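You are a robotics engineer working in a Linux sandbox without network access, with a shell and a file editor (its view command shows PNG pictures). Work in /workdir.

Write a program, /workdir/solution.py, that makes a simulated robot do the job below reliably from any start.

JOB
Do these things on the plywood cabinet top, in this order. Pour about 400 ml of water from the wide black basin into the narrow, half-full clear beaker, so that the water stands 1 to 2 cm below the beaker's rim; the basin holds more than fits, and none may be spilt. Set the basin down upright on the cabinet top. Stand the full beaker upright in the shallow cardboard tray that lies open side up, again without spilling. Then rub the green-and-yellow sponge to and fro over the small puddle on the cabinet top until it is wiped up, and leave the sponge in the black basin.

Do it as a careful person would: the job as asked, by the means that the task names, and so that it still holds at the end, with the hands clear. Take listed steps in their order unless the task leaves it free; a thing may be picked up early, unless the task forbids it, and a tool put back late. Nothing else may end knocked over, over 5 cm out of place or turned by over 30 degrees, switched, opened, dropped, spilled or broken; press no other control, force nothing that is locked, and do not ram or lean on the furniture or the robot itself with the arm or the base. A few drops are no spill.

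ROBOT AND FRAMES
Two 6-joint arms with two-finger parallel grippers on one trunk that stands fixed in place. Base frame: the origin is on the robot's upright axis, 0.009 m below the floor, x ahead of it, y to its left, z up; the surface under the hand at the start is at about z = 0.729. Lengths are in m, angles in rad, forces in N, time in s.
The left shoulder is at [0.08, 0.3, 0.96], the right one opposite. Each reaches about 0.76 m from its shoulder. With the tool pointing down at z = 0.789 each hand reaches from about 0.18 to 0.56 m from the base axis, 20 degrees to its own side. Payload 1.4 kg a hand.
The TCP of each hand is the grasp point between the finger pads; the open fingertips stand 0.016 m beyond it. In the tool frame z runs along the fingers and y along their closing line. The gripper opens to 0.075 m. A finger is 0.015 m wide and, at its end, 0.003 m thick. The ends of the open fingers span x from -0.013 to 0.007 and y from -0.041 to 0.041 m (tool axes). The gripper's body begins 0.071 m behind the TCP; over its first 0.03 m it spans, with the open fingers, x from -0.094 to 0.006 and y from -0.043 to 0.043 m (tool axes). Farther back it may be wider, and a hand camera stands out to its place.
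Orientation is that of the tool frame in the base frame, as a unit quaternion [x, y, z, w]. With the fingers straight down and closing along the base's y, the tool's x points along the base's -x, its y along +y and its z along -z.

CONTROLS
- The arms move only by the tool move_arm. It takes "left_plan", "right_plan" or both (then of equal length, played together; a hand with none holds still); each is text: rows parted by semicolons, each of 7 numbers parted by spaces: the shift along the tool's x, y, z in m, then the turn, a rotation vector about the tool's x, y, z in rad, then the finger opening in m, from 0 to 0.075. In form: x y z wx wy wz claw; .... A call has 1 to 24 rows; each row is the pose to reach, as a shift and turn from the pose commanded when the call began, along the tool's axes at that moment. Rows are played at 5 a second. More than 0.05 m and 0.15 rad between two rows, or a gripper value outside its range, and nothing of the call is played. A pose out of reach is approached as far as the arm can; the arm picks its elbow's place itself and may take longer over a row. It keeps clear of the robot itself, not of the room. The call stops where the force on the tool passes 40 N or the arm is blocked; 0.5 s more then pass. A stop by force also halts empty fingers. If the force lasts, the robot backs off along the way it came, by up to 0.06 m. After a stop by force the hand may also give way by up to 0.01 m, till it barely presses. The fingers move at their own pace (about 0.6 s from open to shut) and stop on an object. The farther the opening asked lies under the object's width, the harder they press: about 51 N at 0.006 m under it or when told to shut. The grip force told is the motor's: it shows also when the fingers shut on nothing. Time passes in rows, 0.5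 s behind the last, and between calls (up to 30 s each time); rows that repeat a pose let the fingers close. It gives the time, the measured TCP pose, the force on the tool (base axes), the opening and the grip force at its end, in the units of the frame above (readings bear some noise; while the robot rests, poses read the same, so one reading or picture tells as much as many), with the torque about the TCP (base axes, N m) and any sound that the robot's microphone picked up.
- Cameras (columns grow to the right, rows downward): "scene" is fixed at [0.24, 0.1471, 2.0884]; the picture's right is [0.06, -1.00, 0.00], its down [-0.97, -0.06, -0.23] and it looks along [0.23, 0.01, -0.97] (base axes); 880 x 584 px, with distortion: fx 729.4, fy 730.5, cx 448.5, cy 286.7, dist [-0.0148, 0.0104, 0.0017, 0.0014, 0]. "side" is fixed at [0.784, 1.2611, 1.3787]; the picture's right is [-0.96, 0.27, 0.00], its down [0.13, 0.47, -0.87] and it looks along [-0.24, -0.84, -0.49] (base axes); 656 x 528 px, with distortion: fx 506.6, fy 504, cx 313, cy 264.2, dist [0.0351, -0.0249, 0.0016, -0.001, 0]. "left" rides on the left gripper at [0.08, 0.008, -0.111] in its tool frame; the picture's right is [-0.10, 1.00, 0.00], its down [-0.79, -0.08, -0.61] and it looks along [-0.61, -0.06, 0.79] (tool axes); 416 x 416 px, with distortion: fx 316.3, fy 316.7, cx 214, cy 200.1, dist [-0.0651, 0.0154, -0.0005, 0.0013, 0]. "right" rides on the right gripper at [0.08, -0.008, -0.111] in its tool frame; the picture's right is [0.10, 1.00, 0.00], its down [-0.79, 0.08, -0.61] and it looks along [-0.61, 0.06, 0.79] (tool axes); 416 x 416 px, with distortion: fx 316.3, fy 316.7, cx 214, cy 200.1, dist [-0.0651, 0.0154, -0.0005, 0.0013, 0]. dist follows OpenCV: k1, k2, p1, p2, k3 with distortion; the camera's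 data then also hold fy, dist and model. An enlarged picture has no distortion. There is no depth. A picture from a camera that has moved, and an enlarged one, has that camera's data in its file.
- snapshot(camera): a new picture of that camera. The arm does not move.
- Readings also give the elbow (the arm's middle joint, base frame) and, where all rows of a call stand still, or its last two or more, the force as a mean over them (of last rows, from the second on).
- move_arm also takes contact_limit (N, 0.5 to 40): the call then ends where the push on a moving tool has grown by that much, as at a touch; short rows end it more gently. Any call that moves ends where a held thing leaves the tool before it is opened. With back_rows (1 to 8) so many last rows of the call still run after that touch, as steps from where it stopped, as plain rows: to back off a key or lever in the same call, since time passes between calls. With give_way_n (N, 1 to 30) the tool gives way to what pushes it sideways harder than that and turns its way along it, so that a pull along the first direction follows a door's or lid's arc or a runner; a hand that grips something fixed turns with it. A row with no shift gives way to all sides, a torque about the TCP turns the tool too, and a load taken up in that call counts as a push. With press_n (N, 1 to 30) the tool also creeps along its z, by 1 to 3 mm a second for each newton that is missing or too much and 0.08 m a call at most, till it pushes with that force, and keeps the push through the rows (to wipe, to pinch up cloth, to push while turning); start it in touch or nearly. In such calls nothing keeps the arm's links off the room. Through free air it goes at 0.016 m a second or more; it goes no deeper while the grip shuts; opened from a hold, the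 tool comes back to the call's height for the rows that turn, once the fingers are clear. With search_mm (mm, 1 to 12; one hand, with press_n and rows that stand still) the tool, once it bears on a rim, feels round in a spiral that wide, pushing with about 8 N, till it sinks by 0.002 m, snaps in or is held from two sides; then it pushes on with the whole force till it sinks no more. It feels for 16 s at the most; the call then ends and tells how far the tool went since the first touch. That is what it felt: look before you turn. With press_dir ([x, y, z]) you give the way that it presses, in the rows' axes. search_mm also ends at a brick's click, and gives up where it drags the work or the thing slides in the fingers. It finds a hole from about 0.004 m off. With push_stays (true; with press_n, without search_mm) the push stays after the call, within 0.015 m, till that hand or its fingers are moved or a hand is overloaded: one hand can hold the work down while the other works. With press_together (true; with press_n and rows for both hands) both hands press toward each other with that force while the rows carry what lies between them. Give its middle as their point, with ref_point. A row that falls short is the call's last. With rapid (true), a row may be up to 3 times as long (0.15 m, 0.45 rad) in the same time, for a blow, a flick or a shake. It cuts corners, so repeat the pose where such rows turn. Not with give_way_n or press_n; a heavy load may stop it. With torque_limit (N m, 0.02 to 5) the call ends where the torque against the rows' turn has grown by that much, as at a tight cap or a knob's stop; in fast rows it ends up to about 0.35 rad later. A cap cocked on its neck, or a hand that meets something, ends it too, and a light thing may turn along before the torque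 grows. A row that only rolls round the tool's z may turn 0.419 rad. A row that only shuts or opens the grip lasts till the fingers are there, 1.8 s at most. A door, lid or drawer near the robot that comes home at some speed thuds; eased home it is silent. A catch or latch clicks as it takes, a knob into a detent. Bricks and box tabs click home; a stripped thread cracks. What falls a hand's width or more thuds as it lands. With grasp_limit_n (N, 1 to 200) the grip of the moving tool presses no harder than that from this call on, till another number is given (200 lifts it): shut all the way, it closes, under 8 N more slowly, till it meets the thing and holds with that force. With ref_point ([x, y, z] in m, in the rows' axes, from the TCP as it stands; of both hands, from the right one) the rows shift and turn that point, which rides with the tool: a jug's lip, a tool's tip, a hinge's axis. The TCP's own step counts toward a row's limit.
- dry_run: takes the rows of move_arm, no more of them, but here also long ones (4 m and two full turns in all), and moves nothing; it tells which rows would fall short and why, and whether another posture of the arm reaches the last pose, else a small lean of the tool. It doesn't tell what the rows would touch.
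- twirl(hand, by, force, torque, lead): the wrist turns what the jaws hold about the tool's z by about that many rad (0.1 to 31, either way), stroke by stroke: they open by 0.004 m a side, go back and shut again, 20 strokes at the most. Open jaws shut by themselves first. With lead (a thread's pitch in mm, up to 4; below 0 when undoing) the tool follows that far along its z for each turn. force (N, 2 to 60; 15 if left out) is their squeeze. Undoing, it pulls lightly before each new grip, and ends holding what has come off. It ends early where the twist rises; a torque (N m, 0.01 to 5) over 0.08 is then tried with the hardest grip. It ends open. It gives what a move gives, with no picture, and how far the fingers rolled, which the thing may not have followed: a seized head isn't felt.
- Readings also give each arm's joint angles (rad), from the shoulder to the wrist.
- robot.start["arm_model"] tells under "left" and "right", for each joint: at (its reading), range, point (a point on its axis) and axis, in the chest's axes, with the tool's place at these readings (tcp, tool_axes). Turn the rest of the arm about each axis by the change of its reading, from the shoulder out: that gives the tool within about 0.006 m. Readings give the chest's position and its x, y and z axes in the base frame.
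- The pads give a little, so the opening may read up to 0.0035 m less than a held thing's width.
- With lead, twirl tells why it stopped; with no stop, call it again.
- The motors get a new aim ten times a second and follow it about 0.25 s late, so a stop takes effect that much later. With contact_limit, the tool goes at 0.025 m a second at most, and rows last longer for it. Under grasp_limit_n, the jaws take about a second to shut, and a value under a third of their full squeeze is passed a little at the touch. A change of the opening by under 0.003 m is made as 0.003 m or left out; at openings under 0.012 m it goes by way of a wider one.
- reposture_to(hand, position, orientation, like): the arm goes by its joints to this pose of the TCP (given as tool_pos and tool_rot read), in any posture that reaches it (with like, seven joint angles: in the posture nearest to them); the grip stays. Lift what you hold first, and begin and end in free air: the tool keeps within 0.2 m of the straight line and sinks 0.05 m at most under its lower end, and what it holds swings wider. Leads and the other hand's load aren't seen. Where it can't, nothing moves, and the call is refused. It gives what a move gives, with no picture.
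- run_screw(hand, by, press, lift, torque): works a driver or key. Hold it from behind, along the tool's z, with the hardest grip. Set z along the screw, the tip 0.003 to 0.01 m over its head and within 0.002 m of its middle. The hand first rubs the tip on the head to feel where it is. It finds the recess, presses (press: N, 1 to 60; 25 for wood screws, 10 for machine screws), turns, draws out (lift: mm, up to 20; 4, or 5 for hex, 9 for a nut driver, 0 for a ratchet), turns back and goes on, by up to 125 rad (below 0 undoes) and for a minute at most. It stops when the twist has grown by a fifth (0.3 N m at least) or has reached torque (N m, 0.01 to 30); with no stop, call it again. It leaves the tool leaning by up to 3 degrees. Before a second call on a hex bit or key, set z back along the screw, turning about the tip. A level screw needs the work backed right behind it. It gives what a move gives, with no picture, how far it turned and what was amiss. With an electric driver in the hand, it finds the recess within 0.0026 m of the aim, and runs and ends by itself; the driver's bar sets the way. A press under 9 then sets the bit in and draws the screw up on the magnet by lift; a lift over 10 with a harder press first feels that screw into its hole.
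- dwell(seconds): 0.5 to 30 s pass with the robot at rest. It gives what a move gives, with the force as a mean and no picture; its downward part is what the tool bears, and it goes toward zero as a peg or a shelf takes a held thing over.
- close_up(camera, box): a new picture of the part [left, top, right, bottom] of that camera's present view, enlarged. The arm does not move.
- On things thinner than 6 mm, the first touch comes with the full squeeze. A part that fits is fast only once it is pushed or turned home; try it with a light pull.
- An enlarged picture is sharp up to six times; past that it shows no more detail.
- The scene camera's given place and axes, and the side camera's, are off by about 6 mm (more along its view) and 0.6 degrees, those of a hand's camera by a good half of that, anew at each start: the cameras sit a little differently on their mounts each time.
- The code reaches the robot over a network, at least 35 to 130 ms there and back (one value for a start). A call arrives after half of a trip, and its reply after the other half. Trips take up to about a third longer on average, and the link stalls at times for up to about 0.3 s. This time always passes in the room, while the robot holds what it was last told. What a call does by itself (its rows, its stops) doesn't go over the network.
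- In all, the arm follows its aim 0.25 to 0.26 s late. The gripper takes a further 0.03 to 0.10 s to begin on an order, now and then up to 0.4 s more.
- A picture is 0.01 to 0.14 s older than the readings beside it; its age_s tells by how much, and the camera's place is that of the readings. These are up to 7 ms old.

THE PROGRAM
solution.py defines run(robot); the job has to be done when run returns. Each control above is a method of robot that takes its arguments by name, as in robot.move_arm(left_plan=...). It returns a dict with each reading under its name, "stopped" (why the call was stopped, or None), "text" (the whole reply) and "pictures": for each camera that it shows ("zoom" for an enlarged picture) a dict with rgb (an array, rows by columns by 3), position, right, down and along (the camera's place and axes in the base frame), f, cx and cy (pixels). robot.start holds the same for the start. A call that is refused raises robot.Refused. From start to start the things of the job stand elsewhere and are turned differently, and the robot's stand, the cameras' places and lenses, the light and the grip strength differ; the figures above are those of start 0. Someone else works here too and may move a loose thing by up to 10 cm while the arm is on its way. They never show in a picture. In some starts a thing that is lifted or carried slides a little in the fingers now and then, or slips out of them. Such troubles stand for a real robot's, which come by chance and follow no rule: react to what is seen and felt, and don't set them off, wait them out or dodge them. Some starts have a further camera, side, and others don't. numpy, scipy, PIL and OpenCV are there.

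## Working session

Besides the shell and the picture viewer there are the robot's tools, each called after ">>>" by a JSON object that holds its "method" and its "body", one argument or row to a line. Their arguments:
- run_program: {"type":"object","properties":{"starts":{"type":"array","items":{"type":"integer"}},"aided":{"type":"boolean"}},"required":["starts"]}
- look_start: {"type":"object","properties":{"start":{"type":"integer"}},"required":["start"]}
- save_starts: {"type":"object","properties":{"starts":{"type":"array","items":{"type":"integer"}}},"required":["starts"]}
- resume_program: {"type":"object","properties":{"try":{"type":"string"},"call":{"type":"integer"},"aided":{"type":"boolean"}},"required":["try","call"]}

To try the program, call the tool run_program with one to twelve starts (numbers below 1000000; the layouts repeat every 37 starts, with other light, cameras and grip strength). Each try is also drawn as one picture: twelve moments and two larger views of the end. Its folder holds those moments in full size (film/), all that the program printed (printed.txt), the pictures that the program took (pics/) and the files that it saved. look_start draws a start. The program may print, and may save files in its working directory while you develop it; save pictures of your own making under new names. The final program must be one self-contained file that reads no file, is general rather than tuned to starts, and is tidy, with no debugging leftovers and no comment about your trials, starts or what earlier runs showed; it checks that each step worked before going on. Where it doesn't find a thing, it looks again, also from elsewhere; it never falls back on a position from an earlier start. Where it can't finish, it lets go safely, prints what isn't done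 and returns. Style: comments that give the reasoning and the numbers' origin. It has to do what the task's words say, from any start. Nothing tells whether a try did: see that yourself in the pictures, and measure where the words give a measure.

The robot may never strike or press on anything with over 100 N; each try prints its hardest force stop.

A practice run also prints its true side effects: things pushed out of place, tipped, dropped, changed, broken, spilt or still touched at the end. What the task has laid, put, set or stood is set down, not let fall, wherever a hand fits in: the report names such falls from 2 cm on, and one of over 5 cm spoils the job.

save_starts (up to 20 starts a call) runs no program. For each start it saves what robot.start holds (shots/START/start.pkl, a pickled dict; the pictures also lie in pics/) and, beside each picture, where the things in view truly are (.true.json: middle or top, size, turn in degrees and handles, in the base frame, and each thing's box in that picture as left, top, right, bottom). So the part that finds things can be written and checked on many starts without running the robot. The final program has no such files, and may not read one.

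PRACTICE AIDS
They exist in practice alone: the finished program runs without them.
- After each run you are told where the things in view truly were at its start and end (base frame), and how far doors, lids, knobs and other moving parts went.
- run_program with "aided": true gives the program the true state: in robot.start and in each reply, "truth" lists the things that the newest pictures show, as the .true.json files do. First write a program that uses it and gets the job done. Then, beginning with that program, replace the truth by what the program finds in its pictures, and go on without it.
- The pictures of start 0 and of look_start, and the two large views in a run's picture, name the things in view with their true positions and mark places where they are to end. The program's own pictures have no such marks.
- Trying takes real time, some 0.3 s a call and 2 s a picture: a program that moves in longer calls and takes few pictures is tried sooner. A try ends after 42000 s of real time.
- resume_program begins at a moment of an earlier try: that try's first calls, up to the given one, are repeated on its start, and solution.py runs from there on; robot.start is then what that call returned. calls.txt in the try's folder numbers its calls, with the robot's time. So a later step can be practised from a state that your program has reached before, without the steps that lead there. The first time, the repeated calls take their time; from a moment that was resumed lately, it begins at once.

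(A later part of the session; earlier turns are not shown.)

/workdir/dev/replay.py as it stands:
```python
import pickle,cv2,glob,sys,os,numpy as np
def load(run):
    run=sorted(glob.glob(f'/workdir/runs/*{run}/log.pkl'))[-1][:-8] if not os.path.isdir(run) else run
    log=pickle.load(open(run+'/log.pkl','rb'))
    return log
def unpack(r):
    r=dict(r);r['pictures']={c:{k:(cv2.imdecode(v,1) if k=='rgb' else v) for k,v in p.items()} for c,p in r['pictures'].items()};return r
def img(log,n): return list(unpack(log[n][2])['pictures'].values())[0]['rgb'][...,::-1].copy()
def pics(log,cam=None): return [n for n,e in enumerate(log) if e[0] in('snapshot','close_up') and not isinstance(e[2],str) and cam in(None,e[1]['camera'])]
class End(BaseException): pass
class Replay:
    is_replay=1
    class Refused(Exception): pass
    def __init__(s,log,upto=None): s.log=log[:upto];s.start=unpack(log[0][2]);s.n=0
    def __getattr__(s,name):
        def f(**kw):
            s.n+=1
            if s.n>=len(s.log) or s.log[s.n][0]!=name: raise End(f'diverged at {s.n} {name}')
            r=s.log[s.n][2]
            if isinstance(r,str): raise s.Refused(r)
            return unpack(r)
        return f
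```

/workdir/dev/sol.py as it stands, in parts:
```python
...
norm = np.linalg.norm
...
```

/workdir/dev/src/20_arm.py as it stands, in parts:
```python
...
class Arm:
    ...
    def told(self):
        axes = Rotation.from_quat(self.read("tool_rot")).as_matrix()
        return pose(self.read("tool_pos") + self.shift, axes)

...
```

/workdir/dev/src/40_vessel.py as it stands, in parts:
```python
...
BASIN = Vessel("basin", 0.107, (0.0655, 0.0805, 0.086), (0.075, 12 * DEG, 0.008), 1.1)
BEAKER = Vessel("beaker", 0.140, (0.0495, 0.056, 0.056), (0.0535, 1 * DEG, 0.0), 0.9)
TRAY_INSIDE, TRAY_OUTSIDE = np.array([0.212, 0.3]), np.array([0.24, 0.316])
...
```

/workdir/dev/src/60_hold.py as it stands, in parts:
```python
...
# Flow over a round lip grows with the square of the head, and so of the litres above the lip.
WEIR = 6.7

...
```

```bash
cd /workdir/dev; cat wrap.py dbg.py; cat t_dip.py; python3 t_dip.py 019 | head -40; cat t_mv.py; cat sum.py; ls /workdir /workdir/* | head -80
```

```text
# ---- development wrapper: logs every call
import pickle as _pk, traceback as _tb
np.set_printoptions(suppress=True, linewidth=220, precision=4)
_OUT = []
def say(*a):
    _OUT.append('[%d %.0fs] ' % (_Proxy.n, _Proxy.clock) + ' '.join(str(np.round(x, 4)) if isinstance(x, (float, np.floating)) else str(x) for x in a))
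def DBG(tag, v):
    f = globals().get('_dbg_' + tag)
    if f: f(v)
def truth(name):
    for t in _Proxy.truth or []:
        if name in t['name']: return t
class _Proxy:
    n = 0; clock = 0; truth = None
    def __init__(s, robot):
        s._r = robot; s.start = robot.start; s.Refused = robot.Refused
        _Proxy.n = 0; _Proxy.truth = robot.start.get('truth')
        s.log = [('start', {}, s._pack(robot.start))]
    def _pack(s, r):
        r = dict(r)
        r['pictures'] = {c: {k: (cv2.imencode('.png', v)[1] if k == 'rgb' else v) for k, v in p.items()} for c, p in r.get('pictures', {}).items()}
        return r
    def __getattr__(s, name):
        def f(**kw):
            _Proxy.n += 1
            try: r = getattr(s._r, name)(**kw)
            except s.Refused as e:
                s.log.append((name, kw, str(e))); say('REFUSED', name, e); raise
            s.log.append((name, kw, s._pack(r)))
            _Proxy.clock = r.get('clock', _Proxy.clock); _Proxy.truth = r.get('truth')
            if r.get('stopped'): say('STOPPED', r['stopped'])
            for k in r:
                if 'reach' in k or 'sound' in k or 'heard' in k: say('NOTE', k, r[k])
            return r
        return f
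_run = run
def run(robot):
    p = _Proxy(robot); _OUT.clear()
    try: _run(p)
    except BaseException as e:
        say(_tb.format_exc()); print('CRASH', repr(e))
    finally:
        if not getattr(robot, 'is_replay', 0) == 1:
            _pk.dump(p.log, open('log.pkl', 'wb')); open('say.txt', 'w').write('\n'.join(_OUT) + '\n')
def _dbg_calib(v):
    sc, top, found = v['unpack'](v['fit'].x); e = v['fit'].fun[37:37 + 60 * len(v['sights'])] * 10
    say('calib rms', np.sqrt((e.reshape(-1, 60) ** 2).mean(1)).round(1), 'top', top, 'true', (truth('plywood') or {}).get('top'), 'scene', v['fit'].x[:6].round(1))
    for arm, (o, sh, m) in found.items():
        rays = v['tips'][arm]
        say('  ', arm.side, 'dq', np.degrees(o).round(1), 'seat', ((inv(arm.mount) @ m)[:3, 3] * 1e3).round(1), 'tips', rays is not None and (hit_level(arm.mount, rays, 0.0135)[:, :2] * 1e3).round(1).ravel())
def show(arm, tag=''):
    T = arm.now()
    say(tag, 'p', T[:3, 3], 'dp', ((T[:3, 3] - arm.aim[:3, 3]) * 1e3).round(1), 'dr', np.degrees(turn_vector(T[:3, :3] @ arm.aim[:3, :3].T)).round(1), 'F', arm.read('wrist_force'), 'M', arm.read('wrist_torque'), 'o', arm.read('opening'), arm.read('grip_force'), 'lag', np.degrees(arm.joints(arm.command) - arm.joints(arm.told())).round(1))
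def side_look(rig, pts):
    w = View(rig.robot.start['pictures']['side']); p = w.project(pts)
    lo = np.clip(p.min(0), 0, [600, 480]); hi = np.clip(p.max(0), lo + 40, [656, 528])
    rig.call('close_up', camera='side', box=[int(v) for v in (*lo, *hi)])

def mm(x): return (np.asarray(x) * 1e3).round(1)
def terr(name, place, h):
    t = truth(name); return t and ('err', mm(apply(place, h / 2 * UP) - t['centre']), 'tilt', round(np.arccos(min(place[2, 2], 1)) / DEG, 1).item(), t.get('tilt'))
def _dbg_best(v): say('best', v['what'], round(v['score'], 2))
def _dbg_held(v): s = v['self']; say('held', round(v['support'], 2), 'rot', (turn_vector((inv(v['expected']) @ v['place'])[:3, :3]) / DEG).round(1), 'shift', mm((inv(v['place']) @ v['tool'] - s.grip)[:3, 3]), 'lag', mm((s.arm.now() - s.arm.aim)[:3, 3]), 'o', s.arm.read('opening'), terr(s.vessel.name, v['place'], s.vessel.height))
def _dbg_vessel(v): say('found', v['vessel'].name, v['place'][:2, 3], 'fit', round(v['fit'], 2), round(v['support'], 2), 'level', mm(basin_depth(v['view'], v['place']) if v['vessel'] is BASIN else fit_level(v['edges'], v['place'], 0.056)), terr(v['vessel'].name, v['place'], v['vessel'].height))
def _dbg_stands(v): say('stands', v['vessel'].name, v['name'], round(v['support'], 2), mm((v['found'] - v['place'])[:3, 3]))
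def _dbg_read(v): say('level', v['name'], mm(v['level']), round(v['support'], 2), round(v['clear'], 2), mm((v['place'] - v['beaker'])[:3, 3]))
def _dbg_tray(v): say('tray', v['place'][:2, 3], round(v['fit'], 2), truth('hollow') and mm(v['place'][:2, 3] - truth('hollow')['top'][:2]))
def _dbg_puddle(v): say('puddle', [(o.mean(0).round(2).tolist(), round(float(s), 2)) for o, s in sorted(v['found'], key=lambda e: -e[1])[:2]])
def lag(arm): T = arm.now(); return 'lag', mm((T - arm.aim)[:3, 3]), (turn_vector(T[:3, :3] @ arm.aim[:3, :3].T) / DEG).round(1), 'o', arm.read('opening'), 'F', arm.read('wrist_force')
def _dbg_at(v): say('at', *lag(v['arm']))
def _dbg_down(v): say('down', *lag(v['arm']))
def _dbg_plan(v): sp = v.get('spot', v['self'].basin_goal); say('plan pitch', round(np.arcsin(v['grip'][0, 2]) / DEG), 'yaws', [round(np.arctan2(p[1, 0], p[0, 0]) / DEG) for p in (v['origin'], sp)], 'spot', sp[:2, 3], 'spout' in v and [round(v['spout'].way / DEG), round(v['spout'].lip / DEG)])
def _dbg_dip(v): say('DIP litres', round(v['litres'], 3), 'wanted', round(v['wanted'], 3), 'poured', round(v['poured'], 3), 'infer', mm(v['self'].level), 'tilts', (v['tilts'][[0, v['tilts'].argmax(), -1]] / DEG).round(1), len(v['tilts']))

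def _dbg_trouble(v): say('TROUBLE', v['trouble'])
def _dbg_sponge(v): say('sponge', v['sponge'][:2, 3], 'hand-scene', v['seen'] is not None and mm((v['seen'] - v['sponge'])[:2, 3]), truth('sponge') and mm(v['sponge'][:2, 3] - truth('sponge')['centre'][:2]))
def _dbg_left(v): w = v['wet']; say('WET cm2', len(w) * 0.0225, w.mean(0) if len(w) else '')
def _dbg_stow(v): say('stow h', mm(v['low'][2, 3] - v['self'].rig.top), 'pitch', round(np.arccos(-v['low'][2, 2]) / DEG), *lag(v['arm']))
def _dbg_wet(v):
    i, j = np.int32(v['before'].grid.cell(v['outline'].mean(0))); w = np.s_[max(i - 70, 0):i + 70, j - 80:j + 80]
    ims = [np.clip(x[w], 0, 1)[::-1, ::-1] * 255 for x in (v['before'].light * 2 + 0.7, v['after'].light * 2 + 0.7, (blur(v['change'] + v['puddle'], 1.5) * 0.6 + 0.3) * v['near'])]
    cv2.imwrite('wet%d.png' % _Proxy.n, np.uint8(np.hstack(ims)))
def _dbg_tray2(v): say('tray2', v['tray'][:2, 3], round(v['fit'], 2), 'room', mm(room_in_tray(v['tray'], v['spot'])))
def _dbg_inbasin(v): say('inbasin', [round((m & v['inside']).sum() * 4e-6 / 0.0054, 2).item() for m in (green(v['image']), v['yellow'])])
import glob,re,sol,sys
from sol import *
D=[]
for f in sorted(glob.glob('/workdir/runs/0[1-9][0-9]*/say.txt')):
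    if '012_start13' in f or f<'/workdir/runs/'+sys.argv[1]: continue
    t=open(f).read();ds=re.findall(r'DIP litres (\S+) wanted (\S+) poured (\S+) infer \S+ tilts \[(.*?)\]',t)
    if len(ds)<2: continue
    lv=float(re.search(r'found basin.*?level (\S+)',t)[1])/1e3;E=[]
    for l,w,p,ti in ds:
        s,d,e=np.array(ti.split(),float)*DEG
        E.append((np.r_[np.linspace(s,d,int((d-s)/DIP_RATE)+2),[d]*(DIP_ROWS-1),np.linspace(d,e,int((d-e)/BACK_RATE)+2)],float(p)))
    D.append((f[14:-8],BASIN.litres_at(lv),E))
kept=BASIN.kept.copy()
def res(x):
    sol.WEIR=x[0];BASIN.kept=kept*x[2];o=[]
    for f,L,E in D:
        L=L*x[2]+x[1]
        for ti,p in E[:2]: o.append(L-drain(L,ti)[-1]-p);L-=p
    return np.array(o)
for name,fn,x0 in (('W',lambda x:res([x[0],0,1]),[3.5]),('W,d',lambda x:res([*x,1]),[3.5,0]),('W,s',lambda x:res([x[0],0,x[1]]),[3.5,1]),('all',res,[3.5,0,1])):
    r=least_squares(fn,x0,diff_step=1e-3);print(name,r.x,(r.fun*1e3).round().astype(int).reshape(-1,2).T)
print([d[0] for d in D])
W [4.7427] [[ 15  23   0  -5  -9 -32]
 [  8  29  -1  -3 -12 -17]]
W,d [3.8077 0.0163] [[ 14  22  -1  -6 -10 -33]
 [  9  30   1  -1 -10 -15]]
W,s [4.9095 0.9939] [[ 16  23   1  -4  -8 -31]
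 [  7  29  -2  -3 -12 -18]]
all [0.352  0.4479 0.6518] [[ 17  27   2  -5 -10 -32]
 [ -6  14   1  -1  -6  -2]]
['019_start14', '019_start17', '019_start18', '019_start20', '019_start21', '019_start23']
from replay import *
for d in sorted(glob.glob('/workdir/runs/%s*/log.pkl'%sys.argv[1])):
    log=load(d[:-8]);last={};tools=None
    for n,(nm,kw,r) in enumerate(log):
        if isinstance(r,str): continue
        before=tools
        if 'left_tool_pos' in r: tools=np.array([r['left_tool_pos'],r['right_tool_pos']])
        for t in r.get('truth') or []:
            k=t['name'].split()[-1]
            if k not in('basin','beaker','sponge','hollow'): continue
            c=np.array(t.get('centre') or t['top'])
            if k in last and last[k][1]>=n-3 and np.linalg.norm(c-last[k][0])>.008 and min(np.linalg.norm(before-last[k][0],axis=1))>.115 and min(np.linalg.norm(tools-c,axis=1))>.05: print(d.split('/')[-2],n,k,last[k][0],c)
            last[k]=c,n
import sys,glob,re
for f in sorted(glob.glob('/workdir/runs/%s*/say.txt'%sys.argv[1])):
    t=re.sub(r'array|[(),\x27]','',re.sub(' +',' ',open(f).read())).replace('[ ','[').replace(' ]',']')
    print(f.split('start')[1][:-8],'dips',*['%d/%d'%(float(a)*1e3,float(b)*1e3) for a,b in re.findall(r'wanted (\S+) poured (\S+)',t)],'L',*re.findall(r'infer (\S+)',t)[-1:],*re.findall(r'found beaker.*level \[(\S+)',t)[-1:],
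      'best',*re.findall(r'best .* (\S+)$',t,re.M),'down',*[a.split()[2]+'/'+b.split()[2] for a,b in re.findall(r'down lag \[(.*?)\].*F \[(.*?)\]',t)],'wet',*re.findall(r'WET cm2 (\S+)',t),'pud',*re.findall(r'puddle \[\[.*?\] (\S+) \[.*?\] (\S+)\]',t)[-1:],*re.findall(r'TROUBLE.*|NOTE.*|STOPPED.{25}|Trace',t))
/workdir/solution.py

/workdir:
dev
pics
runs
shots
solution.py
start0

/workdir/dev:
base0.py
bk.py
c_tr.py
calls.py
dbg.py
drips.py
e0.py
e1.py
e2.py
e3.py
e4.py
e5.py
e6.py
ed.py
fitm.py
fitm2.py
fitm3.py
fric.py
grab.py
kin.py
list.py
loc0.py
loc1.py
mk.sh
mkraw.py
p.py
reach.py
reach2.py
replay.py
rigs.py
runs_005_start19.cal
runs_005_start35.cal
s.sh
sh0.png
sh1.png
sh2.png
sheet.py
shots.py
sol.py
src
src_ctx1
src_ctx2
src_ctx3
sum.py
t_dip.py
t_gf.py
t_h.py
t_ht.py
t_lv.py
t_mv.py
t_rub.py
t_slip.py
t_sp.py
t_tr.py
t_tr2.py
t_tr3.py
t_tr4.py
t_yaw.py
t_z.py
tips.py
up.py
v.py
wrap.py

/workdir/pics:

/workdir/runs:
003_start13
004_start19
```

```bash
cd /workdir/dev; python3 t_dip.py 018 | head -3; python3 t_dip.py 016 | head -5; timeout 500 python3 t_mv.py '01[3-9]'; python3 sum.py 019; ls ../runs
```

```text
W [4.575] [[ 28  28  25 -28  11 -13  12  20  -3  -8 -11 -35]
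 [  6   4   8 -36  -4 -15   6  27  -3  -5 -14 -19]]
W,d [1.8464 0.0806] [[ 22  23  20 -33   6 -18   7  16  -8 -13 -17 -40]
W [4.5852] [[-20  -5  -3  74 -34   8 -19  36  28  28  25 -28  11 -12  13  20  -2  -7 -11 -34]
 [-22 -18 -17  31 -22 -13 -34  31   6   4   8 -35  -3 -15   6  27  -3  -4 -14 -19]]
W,d [1.3134 0.1202] [[-26 -13 -11  67 -40   1 -26  29  19  21  18 -35   4 -20   5  14 -10 -15 -19 -42]
 [ -8  -7  -7  30  -6  -4 -21  33   9   8  13 -20   4  -3  11  33   7   6  -1  -3]]
W,s [3.5327 1.0506] [[-24 -10  -8  69 -38   3 -24  31  23  23  20 -32   6 -17   8  15  -7 -12 -16 -39]
018_start14 227 hollow [ 0.507 -0.344  0.725] [ 0.54  -0.416  0.722]
018_start14 228 beaker [ 0.571 -0.543  0.761] [ 0.497 -0.655  0.685]
018_start14 228 hollow [ 0.54  -0.416  0.722] [ 0.529 -0.481  0.727]
14 dips 257/219 193/187 L 124.3 126.3 best 0.77 1.05 0.56 1.1 1.0 0.44 down 6.4/1.9 4.5/4.7 wet 0.0 pud ('0.85', '0.32') STOPPED stopped in row 2 left ha
17 dips 252/207 199/180 L 122.8 125. best 0.78 1.09 0.98 1.1 1.0 0.52 down 5.6/2.4 1.1/3.7 wet 0.0 pud ('0.98', '0.46') STOPPED stopped in row 2 left ha
18 dips 255/235 177/164 L 123.5 124.3 best 0.78 1.05 0.36 1.1 1.0 0.48 down 4.8/5.2 1./2. wet 0.0 pud ('0.97', '0.26') STOPPED stopped in row 2 left ha
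20 dips 260/243 177/164 L 123.5 123. best 0.78 1.05 0.98 1.1 1.0 0.55 down 6.9/4.8 -0.4/3.3 wet 0.0 pud ('0.97', '0.46')
21 dips 262/249 170/164 L 124.3 102.5 best 0.78 1.05 0.39 1.1 1.0 0.55 down 3.7/2.1 0.1/5.1 wet 0.0 pud ('1.0', '0.44')
23 dips 260/270 148/148 L 125.0 127.8 best 0.78 1.05 0.5 1.1 1.0 0.38 down 2.3/2.3 1.9/3.5 wet 0.0 pud ('0.99', '0.51') STOPPED stopped in row 2 left ha
003_start13
004_start19
005_start19
005_start35
006_start19
007_start13
008_start19
009_start19
010_start19
011_start19
012_start0
012_start13
012_start6
013_start0
013_start1
013_start13
013_start2
013_start3
013_start6
014_start1
015_start6
016_start10
016_start11
016_start2
016_start4
016_start5
016_start7
016_start8
016_start9
017_start10
018_start10
018_start12
018_start14
018_start15
018_start16
018_start8
019_start14
019_start17
019_start18
019_start20
019_start21
019_start23
```

```bash
cd /workdir/dev; cat > t_mv2.py <<'E'
from replay import *
for d in sorted(glob.glob('/workdir/runs/%s*/log.pkl'%sys.argv[1])):
    log=pickle.load(open(d,'rb'));first={};told=set();out=[]
    for n,(nm,kw,r) in enumerate(log):
        if isinstance(r,str): continue
        if 'left_tool_pos' in r: tools=np.array([r['left_tool_pos'],r['right_tool_pos']]);op=[r['left_opening'],r['right_opening']]
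        for t in r.get('truth') or []:
            k=t['name']
            c=np.array(t.get('centre') or t['top'])
            first.setdefault(k,c)
            if k not in told and np.linalg.norm(c-first[k])>.008:
                told.add(k);dd=np.linalg.norm(tools-c,axis=1)
                out.append('%s@%d d%.0f hand%.0f o%.0f'%(k.split()[-1],n,np.linalg.norm(c-first[k])*1e3,dd.min()*1e3,op[dd.argmin()]*1e3))
    print(d.split('/')[-2],*out,sep=' | ')
E
timeout 550 python3 t_mv2.py '01[3-9]'
```

```text
013_start0 | tab@0 d546 hand148 o75 | wall@0 d767 hand180 o75 | tab@2 d990 hand309 o75 | wall@22 d468 hand279 o75 | tab@24 d421 hand302 o75 | wall@26 d651 hand354 o75 | wall@42 d640 hand256 o45 | basin@51 d20 hand79 o6 | beaker@121 d24 hand65 o5 | sponge@160 d43 hand19 o32
013_start1 | tab@0 d11 hand161 o75 | wall@0 d11 hand201 o75 | wall@3 d10 hand303 o75 | tab@13 d830 hand294 o75 | tab@24 d743 hand303 o75 | wall@26 d485 hand364 o75 | wall@42 d757 hand209 o45 | basin@51 d17 hand137 o0 | beaker@142 d27 hand62 o6 | sponge@187 d28 hand16 o32
013_start13 | wall@0 d9 hand174 o75 | tab@0 d10 hand188 o75 | tab@2 d799 hand311 o75 | wall@15 d701 hand335 o75 | tab@25 d768 hand307 o75 | wall@42 d504 hand213 o45 | wall@42 d787 hand292 o45 | basin@51 d23 hand78 o10 | beaker@115 d23 hand61 o6 | sponge@157 d41 hand20 o33
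013_start2 | tab@0 d10 hand168 o75 | wall@0 d693 hand190 o75 | tab@2 d921 hand287 o75 | wall@22 d470 hand280 o75 | tab@23 d504 hand372 o75 | wall@26 d697 hand361 o75 | wall@42 d20 hand227 o45 | basin@51 d27 hand74 o6 | beaker@122 d10 hand61 o6
013_start3 | wall@0 d708 hand191 o75 | tab@0 d482 hand194 o75 | wall@0 d464 hand197 o75 | tab@2 d937 hand289 o75 | tab@24 d478 hand282 o75 | wall@42 d716 hand176 o45 | wall@42 d704 hand224 o45 | basin@51 d24 hand81 o7 | beaker@124 d25 hand61 o6 | sponge@169 d44 hand14 o34
013_start6 | tab@0 d10 hand182 o75 | wall@0 d648 hand189 o75 | wall@0 d10 hand193 o75 | tab@2 d870 hand274 o75 | tab@23 d529 hand349 o75 | wall@26 d699 hand341 o75 | wall@42 d20 hand226 o45 | basin@51 d25 hand79 o7
016_start10 | tab@0 d10 hand165 o75 | wall@0 d9 hand200 o75 | tab@2 d9 hand303 o75 | wall@22 d698 hand283 o75 | tab@23 d719 hand379 o75 | wall@26 d497 hand369 o75 | wall@44 d726 hand225 o45 | basin@54 d16 hand73 o3 | beaker@121 d12 hand65 o6
016_start11 | wall@0 d9 hand180 o75 | wall@1 d754 hand216 o75 | tab@2 d9 hand284 o75 | tab@3 d337 hand285 o75 | tab@22 d443 hand332 o75 | wall@26 d702 hand326 o75 | wall@44 d652 hand206 o45 | basin@54 d17 hand75 o9 | beaker@126 d13 hand64 o7
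016_start2 | tab@0 d10 hand168 o75 | wall@0 d693 hand190 o75 | tab@2 d921 hand286 o75 | wall@22 d470 hand280 o75 | tab@23 d504 hand372 o75 | wall@26 d697 hand361 o75 | wall@44 d20 hand230 o45 | basin@54 d14 hand76 o6 | beaker@124 d11 hand62 o6
016_start4 | wall@0 d8 hand184 o75 | wall@1 d531 hand303 o75 | tab@2 d624 hand277 o75 | tab@3 d337 hand297 o75 | tab@24 d18 hand308 o75 | wall@24 d666 hand356 o75 | basin@52 d8 hand74 o9 | beaker@133 d9 hand62 o5 | sponge@203 d44 hand15 o31
016_start5 | tab@0 d11 hand180 o75 | wall@0 d689 hand192 o75 | wall@1 d735 hand293 o75 | tab@2 d10 hand296 o75 | tab@24 d786 hand283 o75 | wall@44 d531 hand170 o45 | wall@44 d810 hand227 o45 | basin@54 d12 hand74 o3 | beaker@120 d18 hand62 o6
016_start7 | tab@0 d11 hand163 o75 | wall@0 d11 hand202 o75 | tab@2 d640 hand287 o75 | wall@2 d523 hand296 o75 | tab@24 d722 hand306 o75 | wall@26 d686 hand363 o75 | wall@44 d866 hand263 o45 | basin@54 d13 hand75 o6 | beaker@124 d10 hand64 o5 | sponge@187 d43 hand12 o33
016_start8 | tab@0 d511 hand174 o75 | wall@0 d736 hand196 o75 | wall@1 d459 hand228 o75 | tab@2 d963 hand290 o75 | tab@24 d439 hand301 o75 | wall@44 d662 hand224 o45 | basin@54 d13 hand81 o10 | wall@56 d676 hand243 o10 | beaker@127 d11 hand63 o5
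016_start9 | wall@0 d694 hand210 o75 | tab@1 d747 hand320 o75 | tab@2 d9 hand297 o75 | wall@3 d8 hand300 o75 | tab@24 d765 hand326 o75 | wall@44 d519 hand201 o45 | wall@44 d774 hand214 o45 | basin@52 d12 hand73 o9 | beaker@127 d9 hand62 o6
018_start10 | tab@0 d10 hand165 o75 | wall@0 d9 hand200 o75 | tab@2 d9 hand304 o75 | wall@22 d698 hand283 o75 | tab@23 d719 hand379 o75 | wall@26 d497 hand368 o75 | wall@44 d726 hand220 o45 | basin@58 d14 hand73 o4 | beaker@134 d14 hand61 o7 | sponge@166 d44 hand9 o33
018_start12 | wall@0 d662 hand178 o75 | tab@0 d695 hand265 o75 | tab@1 d754 hand278 o75 | wall@1 d796 hand303 o75 | tab@3 d9 hand296 o75 | wall@4 d700 hand331 o75 | wall@44 d702 hand248 o45 | basin@58 d16 hand74 o9 | beaker@128 d12 hand65 o6 | sponge@160 d48 hand10 o33
018_start14 | wall@0 d9 hand181 o75 | wall@0 d621 hand201 o75 | tab@0 d433 hand203 o75 | tab@2 d820 hand271 o75 | tab@22 d19 hand333 o75 | wall@26 d719 hand316 o75 | wall@44 d21 hand234 o45 | basin@58 d18 hand77 o8 | beaker@128 d17 hand62 o5 | hollow@227 d81 hand223 o0 | lid@227 d81 hand224 o0
018_start15 | tab@0 d586 hand190 o75 | wall@0 d8 hand192 o75 | wall@0 d797 hand211 o75 | tab@2 d1011 hand284 o75 | tab@22 d396 hand337 o75 | wall@26 d619 hand331 o75 | wall@44 d599 hand228 o45 | basin@58 d9 hand76 o8 | beaker@125 d17 hand66 o5 | tab@128 d640 hand258 o5 | sponge@157 d39 hand14 o33
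018_start16 | wall@0 d9 hand175 o75 | wall@1 d786 hand295 o75 | tab@2 d337 hand279 o75 | tab@2 d9 hand282 o75 | wall@4 d714 hand336 o75 | tab@22 d743 hand327 o75 | basin@58 d17 hand77 o9 | wall@60 d758 hand282 o9 | beaker@134 d11 hand65 o7 | sponge@166 d46 hand12 o34
018_start8 | tab@0 d511 hand174 o75 | wall@0 d736 hand196 o75 | wall@1 d459 hand228 o75 | tab@2 d963 hand290 o75 | tab@24 d439 hand300 o75 | wall@44 d662 hand222 o45 | basin@58 d15 hand79 o9 | wall@60 d676 hand275 o9 | beaker@128 d10 hand64 o7 | sponge@160 d44 hand16 o33
019_start14 | wall@0 d9 hand181 o75 | wall@0 d621 hand201 o75 | tab@0 d433 hand203 o75 | tab@2 d820 hand270 o75 | tab@22 d19 hand332 o75 | wall@26 d719 hand317 o75 | wall@44 d21 hand232 o45 | basin@55 d20 hand78 o8 | beaker@119 d20 hand62 o5 | sponge@150 d46 hand9 o32
019_start17 | wall@0 d9 hand165 o75 | tab@0 d746 hand254 o75 | wall@2 d8 hand278 o75 | tab@3 d9 hand277 o75 | tab@3 d337 hand289 o75 | wall@24 d472 hand334 o75 | basin@55 d16 hand82 o9 | beaker@125 d14 hand63 o6 | wall@151 d782 hand270 o75 | sponge@156 d44 hand18 o33
019_start18 | wall@0 d9 hand179 o75 | wall@0 d702 hand234 o75 | tab@2 d337 hand284 o75 | tab@2 d9 hand285 o75 | wall@4 d953 hand331 o75 | tab@22 d488 hand325 o75 | tab@44 d797 hand252 o45 | basin@55 d23 hand77 o9 | beaker@128 d20 hand63 o6 | sponge@159 d46 hand10 o34
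019_start20 | wall@0 d610 hand165 o75 | tab@0 d762 hand211 o75 | tab@0 d534 hand249 o75 | wall@2 d879 hand280 o75 | tab@2 d9 hand284 o75 | wall@11 d806 hand263 o75 | wall@44 d580 hand219 o45 | basin@55 d19 hand74 o6 | beaker@119 d15 hand62 o6 | sponge@150 d46 hand9 o33
019_start21 | wall@0 d8 hand178 o75 | tab@1 d467 hand289 o75 | tab@2 d611 hand278 o75 | wall@2 d528 hand285 o75 | tab@22 d745 hand338 o75 | wall@26 d658 hand331 o75 | wall@44 d866 hand222 o45 | basin@55 d24 hand74 o8 | beaker@119 d17 hand63 o6 | sponge@150 d45 hand10 o34
019_start23 | wall@0 d8 hand177 o75 | tab@0 d10 hand202 o75 | tab@3 d624 hand301 o75 | wall@16 d561 hand310 o75 | tab@24 d734 hand282 o75 | wall@44 d659 hand198 o45 | wall@44 d863 hand246 o45 | basin@55 d17 hand73 o4 | beaker@128 d18 hand64 o7 | sponge@159 d44 hand22 o31
```

```bash
cd /workdir/dev; cp -r src src_ctx4; sed -i 's/^WEIR = 6.7/WEIR = 6.0/' src/60_hold.py; sed -i 's/(0.0535, 1 \* DEG, 0.0), 0.9)/(0.0535, 1 * DEG, 0.0015), 0.9)/' src/40_vessel.py; diff -r src src_ctx4; ./mk.sh
```

```text
diff -r src/40_vessel.py src_ctx4/40_vessel.py
90c90
< BEAKER = Vessel("beaker", 0.140, (0.0495, 0.056, 0.056), (0.0535, 1 * DEG, 0.0015), 0.9)
---
> BEAKER = Vessel("beaker", 0.140, (0.0495, 0.056, 0.056), (0.0535, 1 * DEG, 0.0), 0.9)
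diff -r src/60_hold.py src_ctx4/60_hold.py
146c146
< WEIR = 6.0
---
> WEIR = 6.7
```

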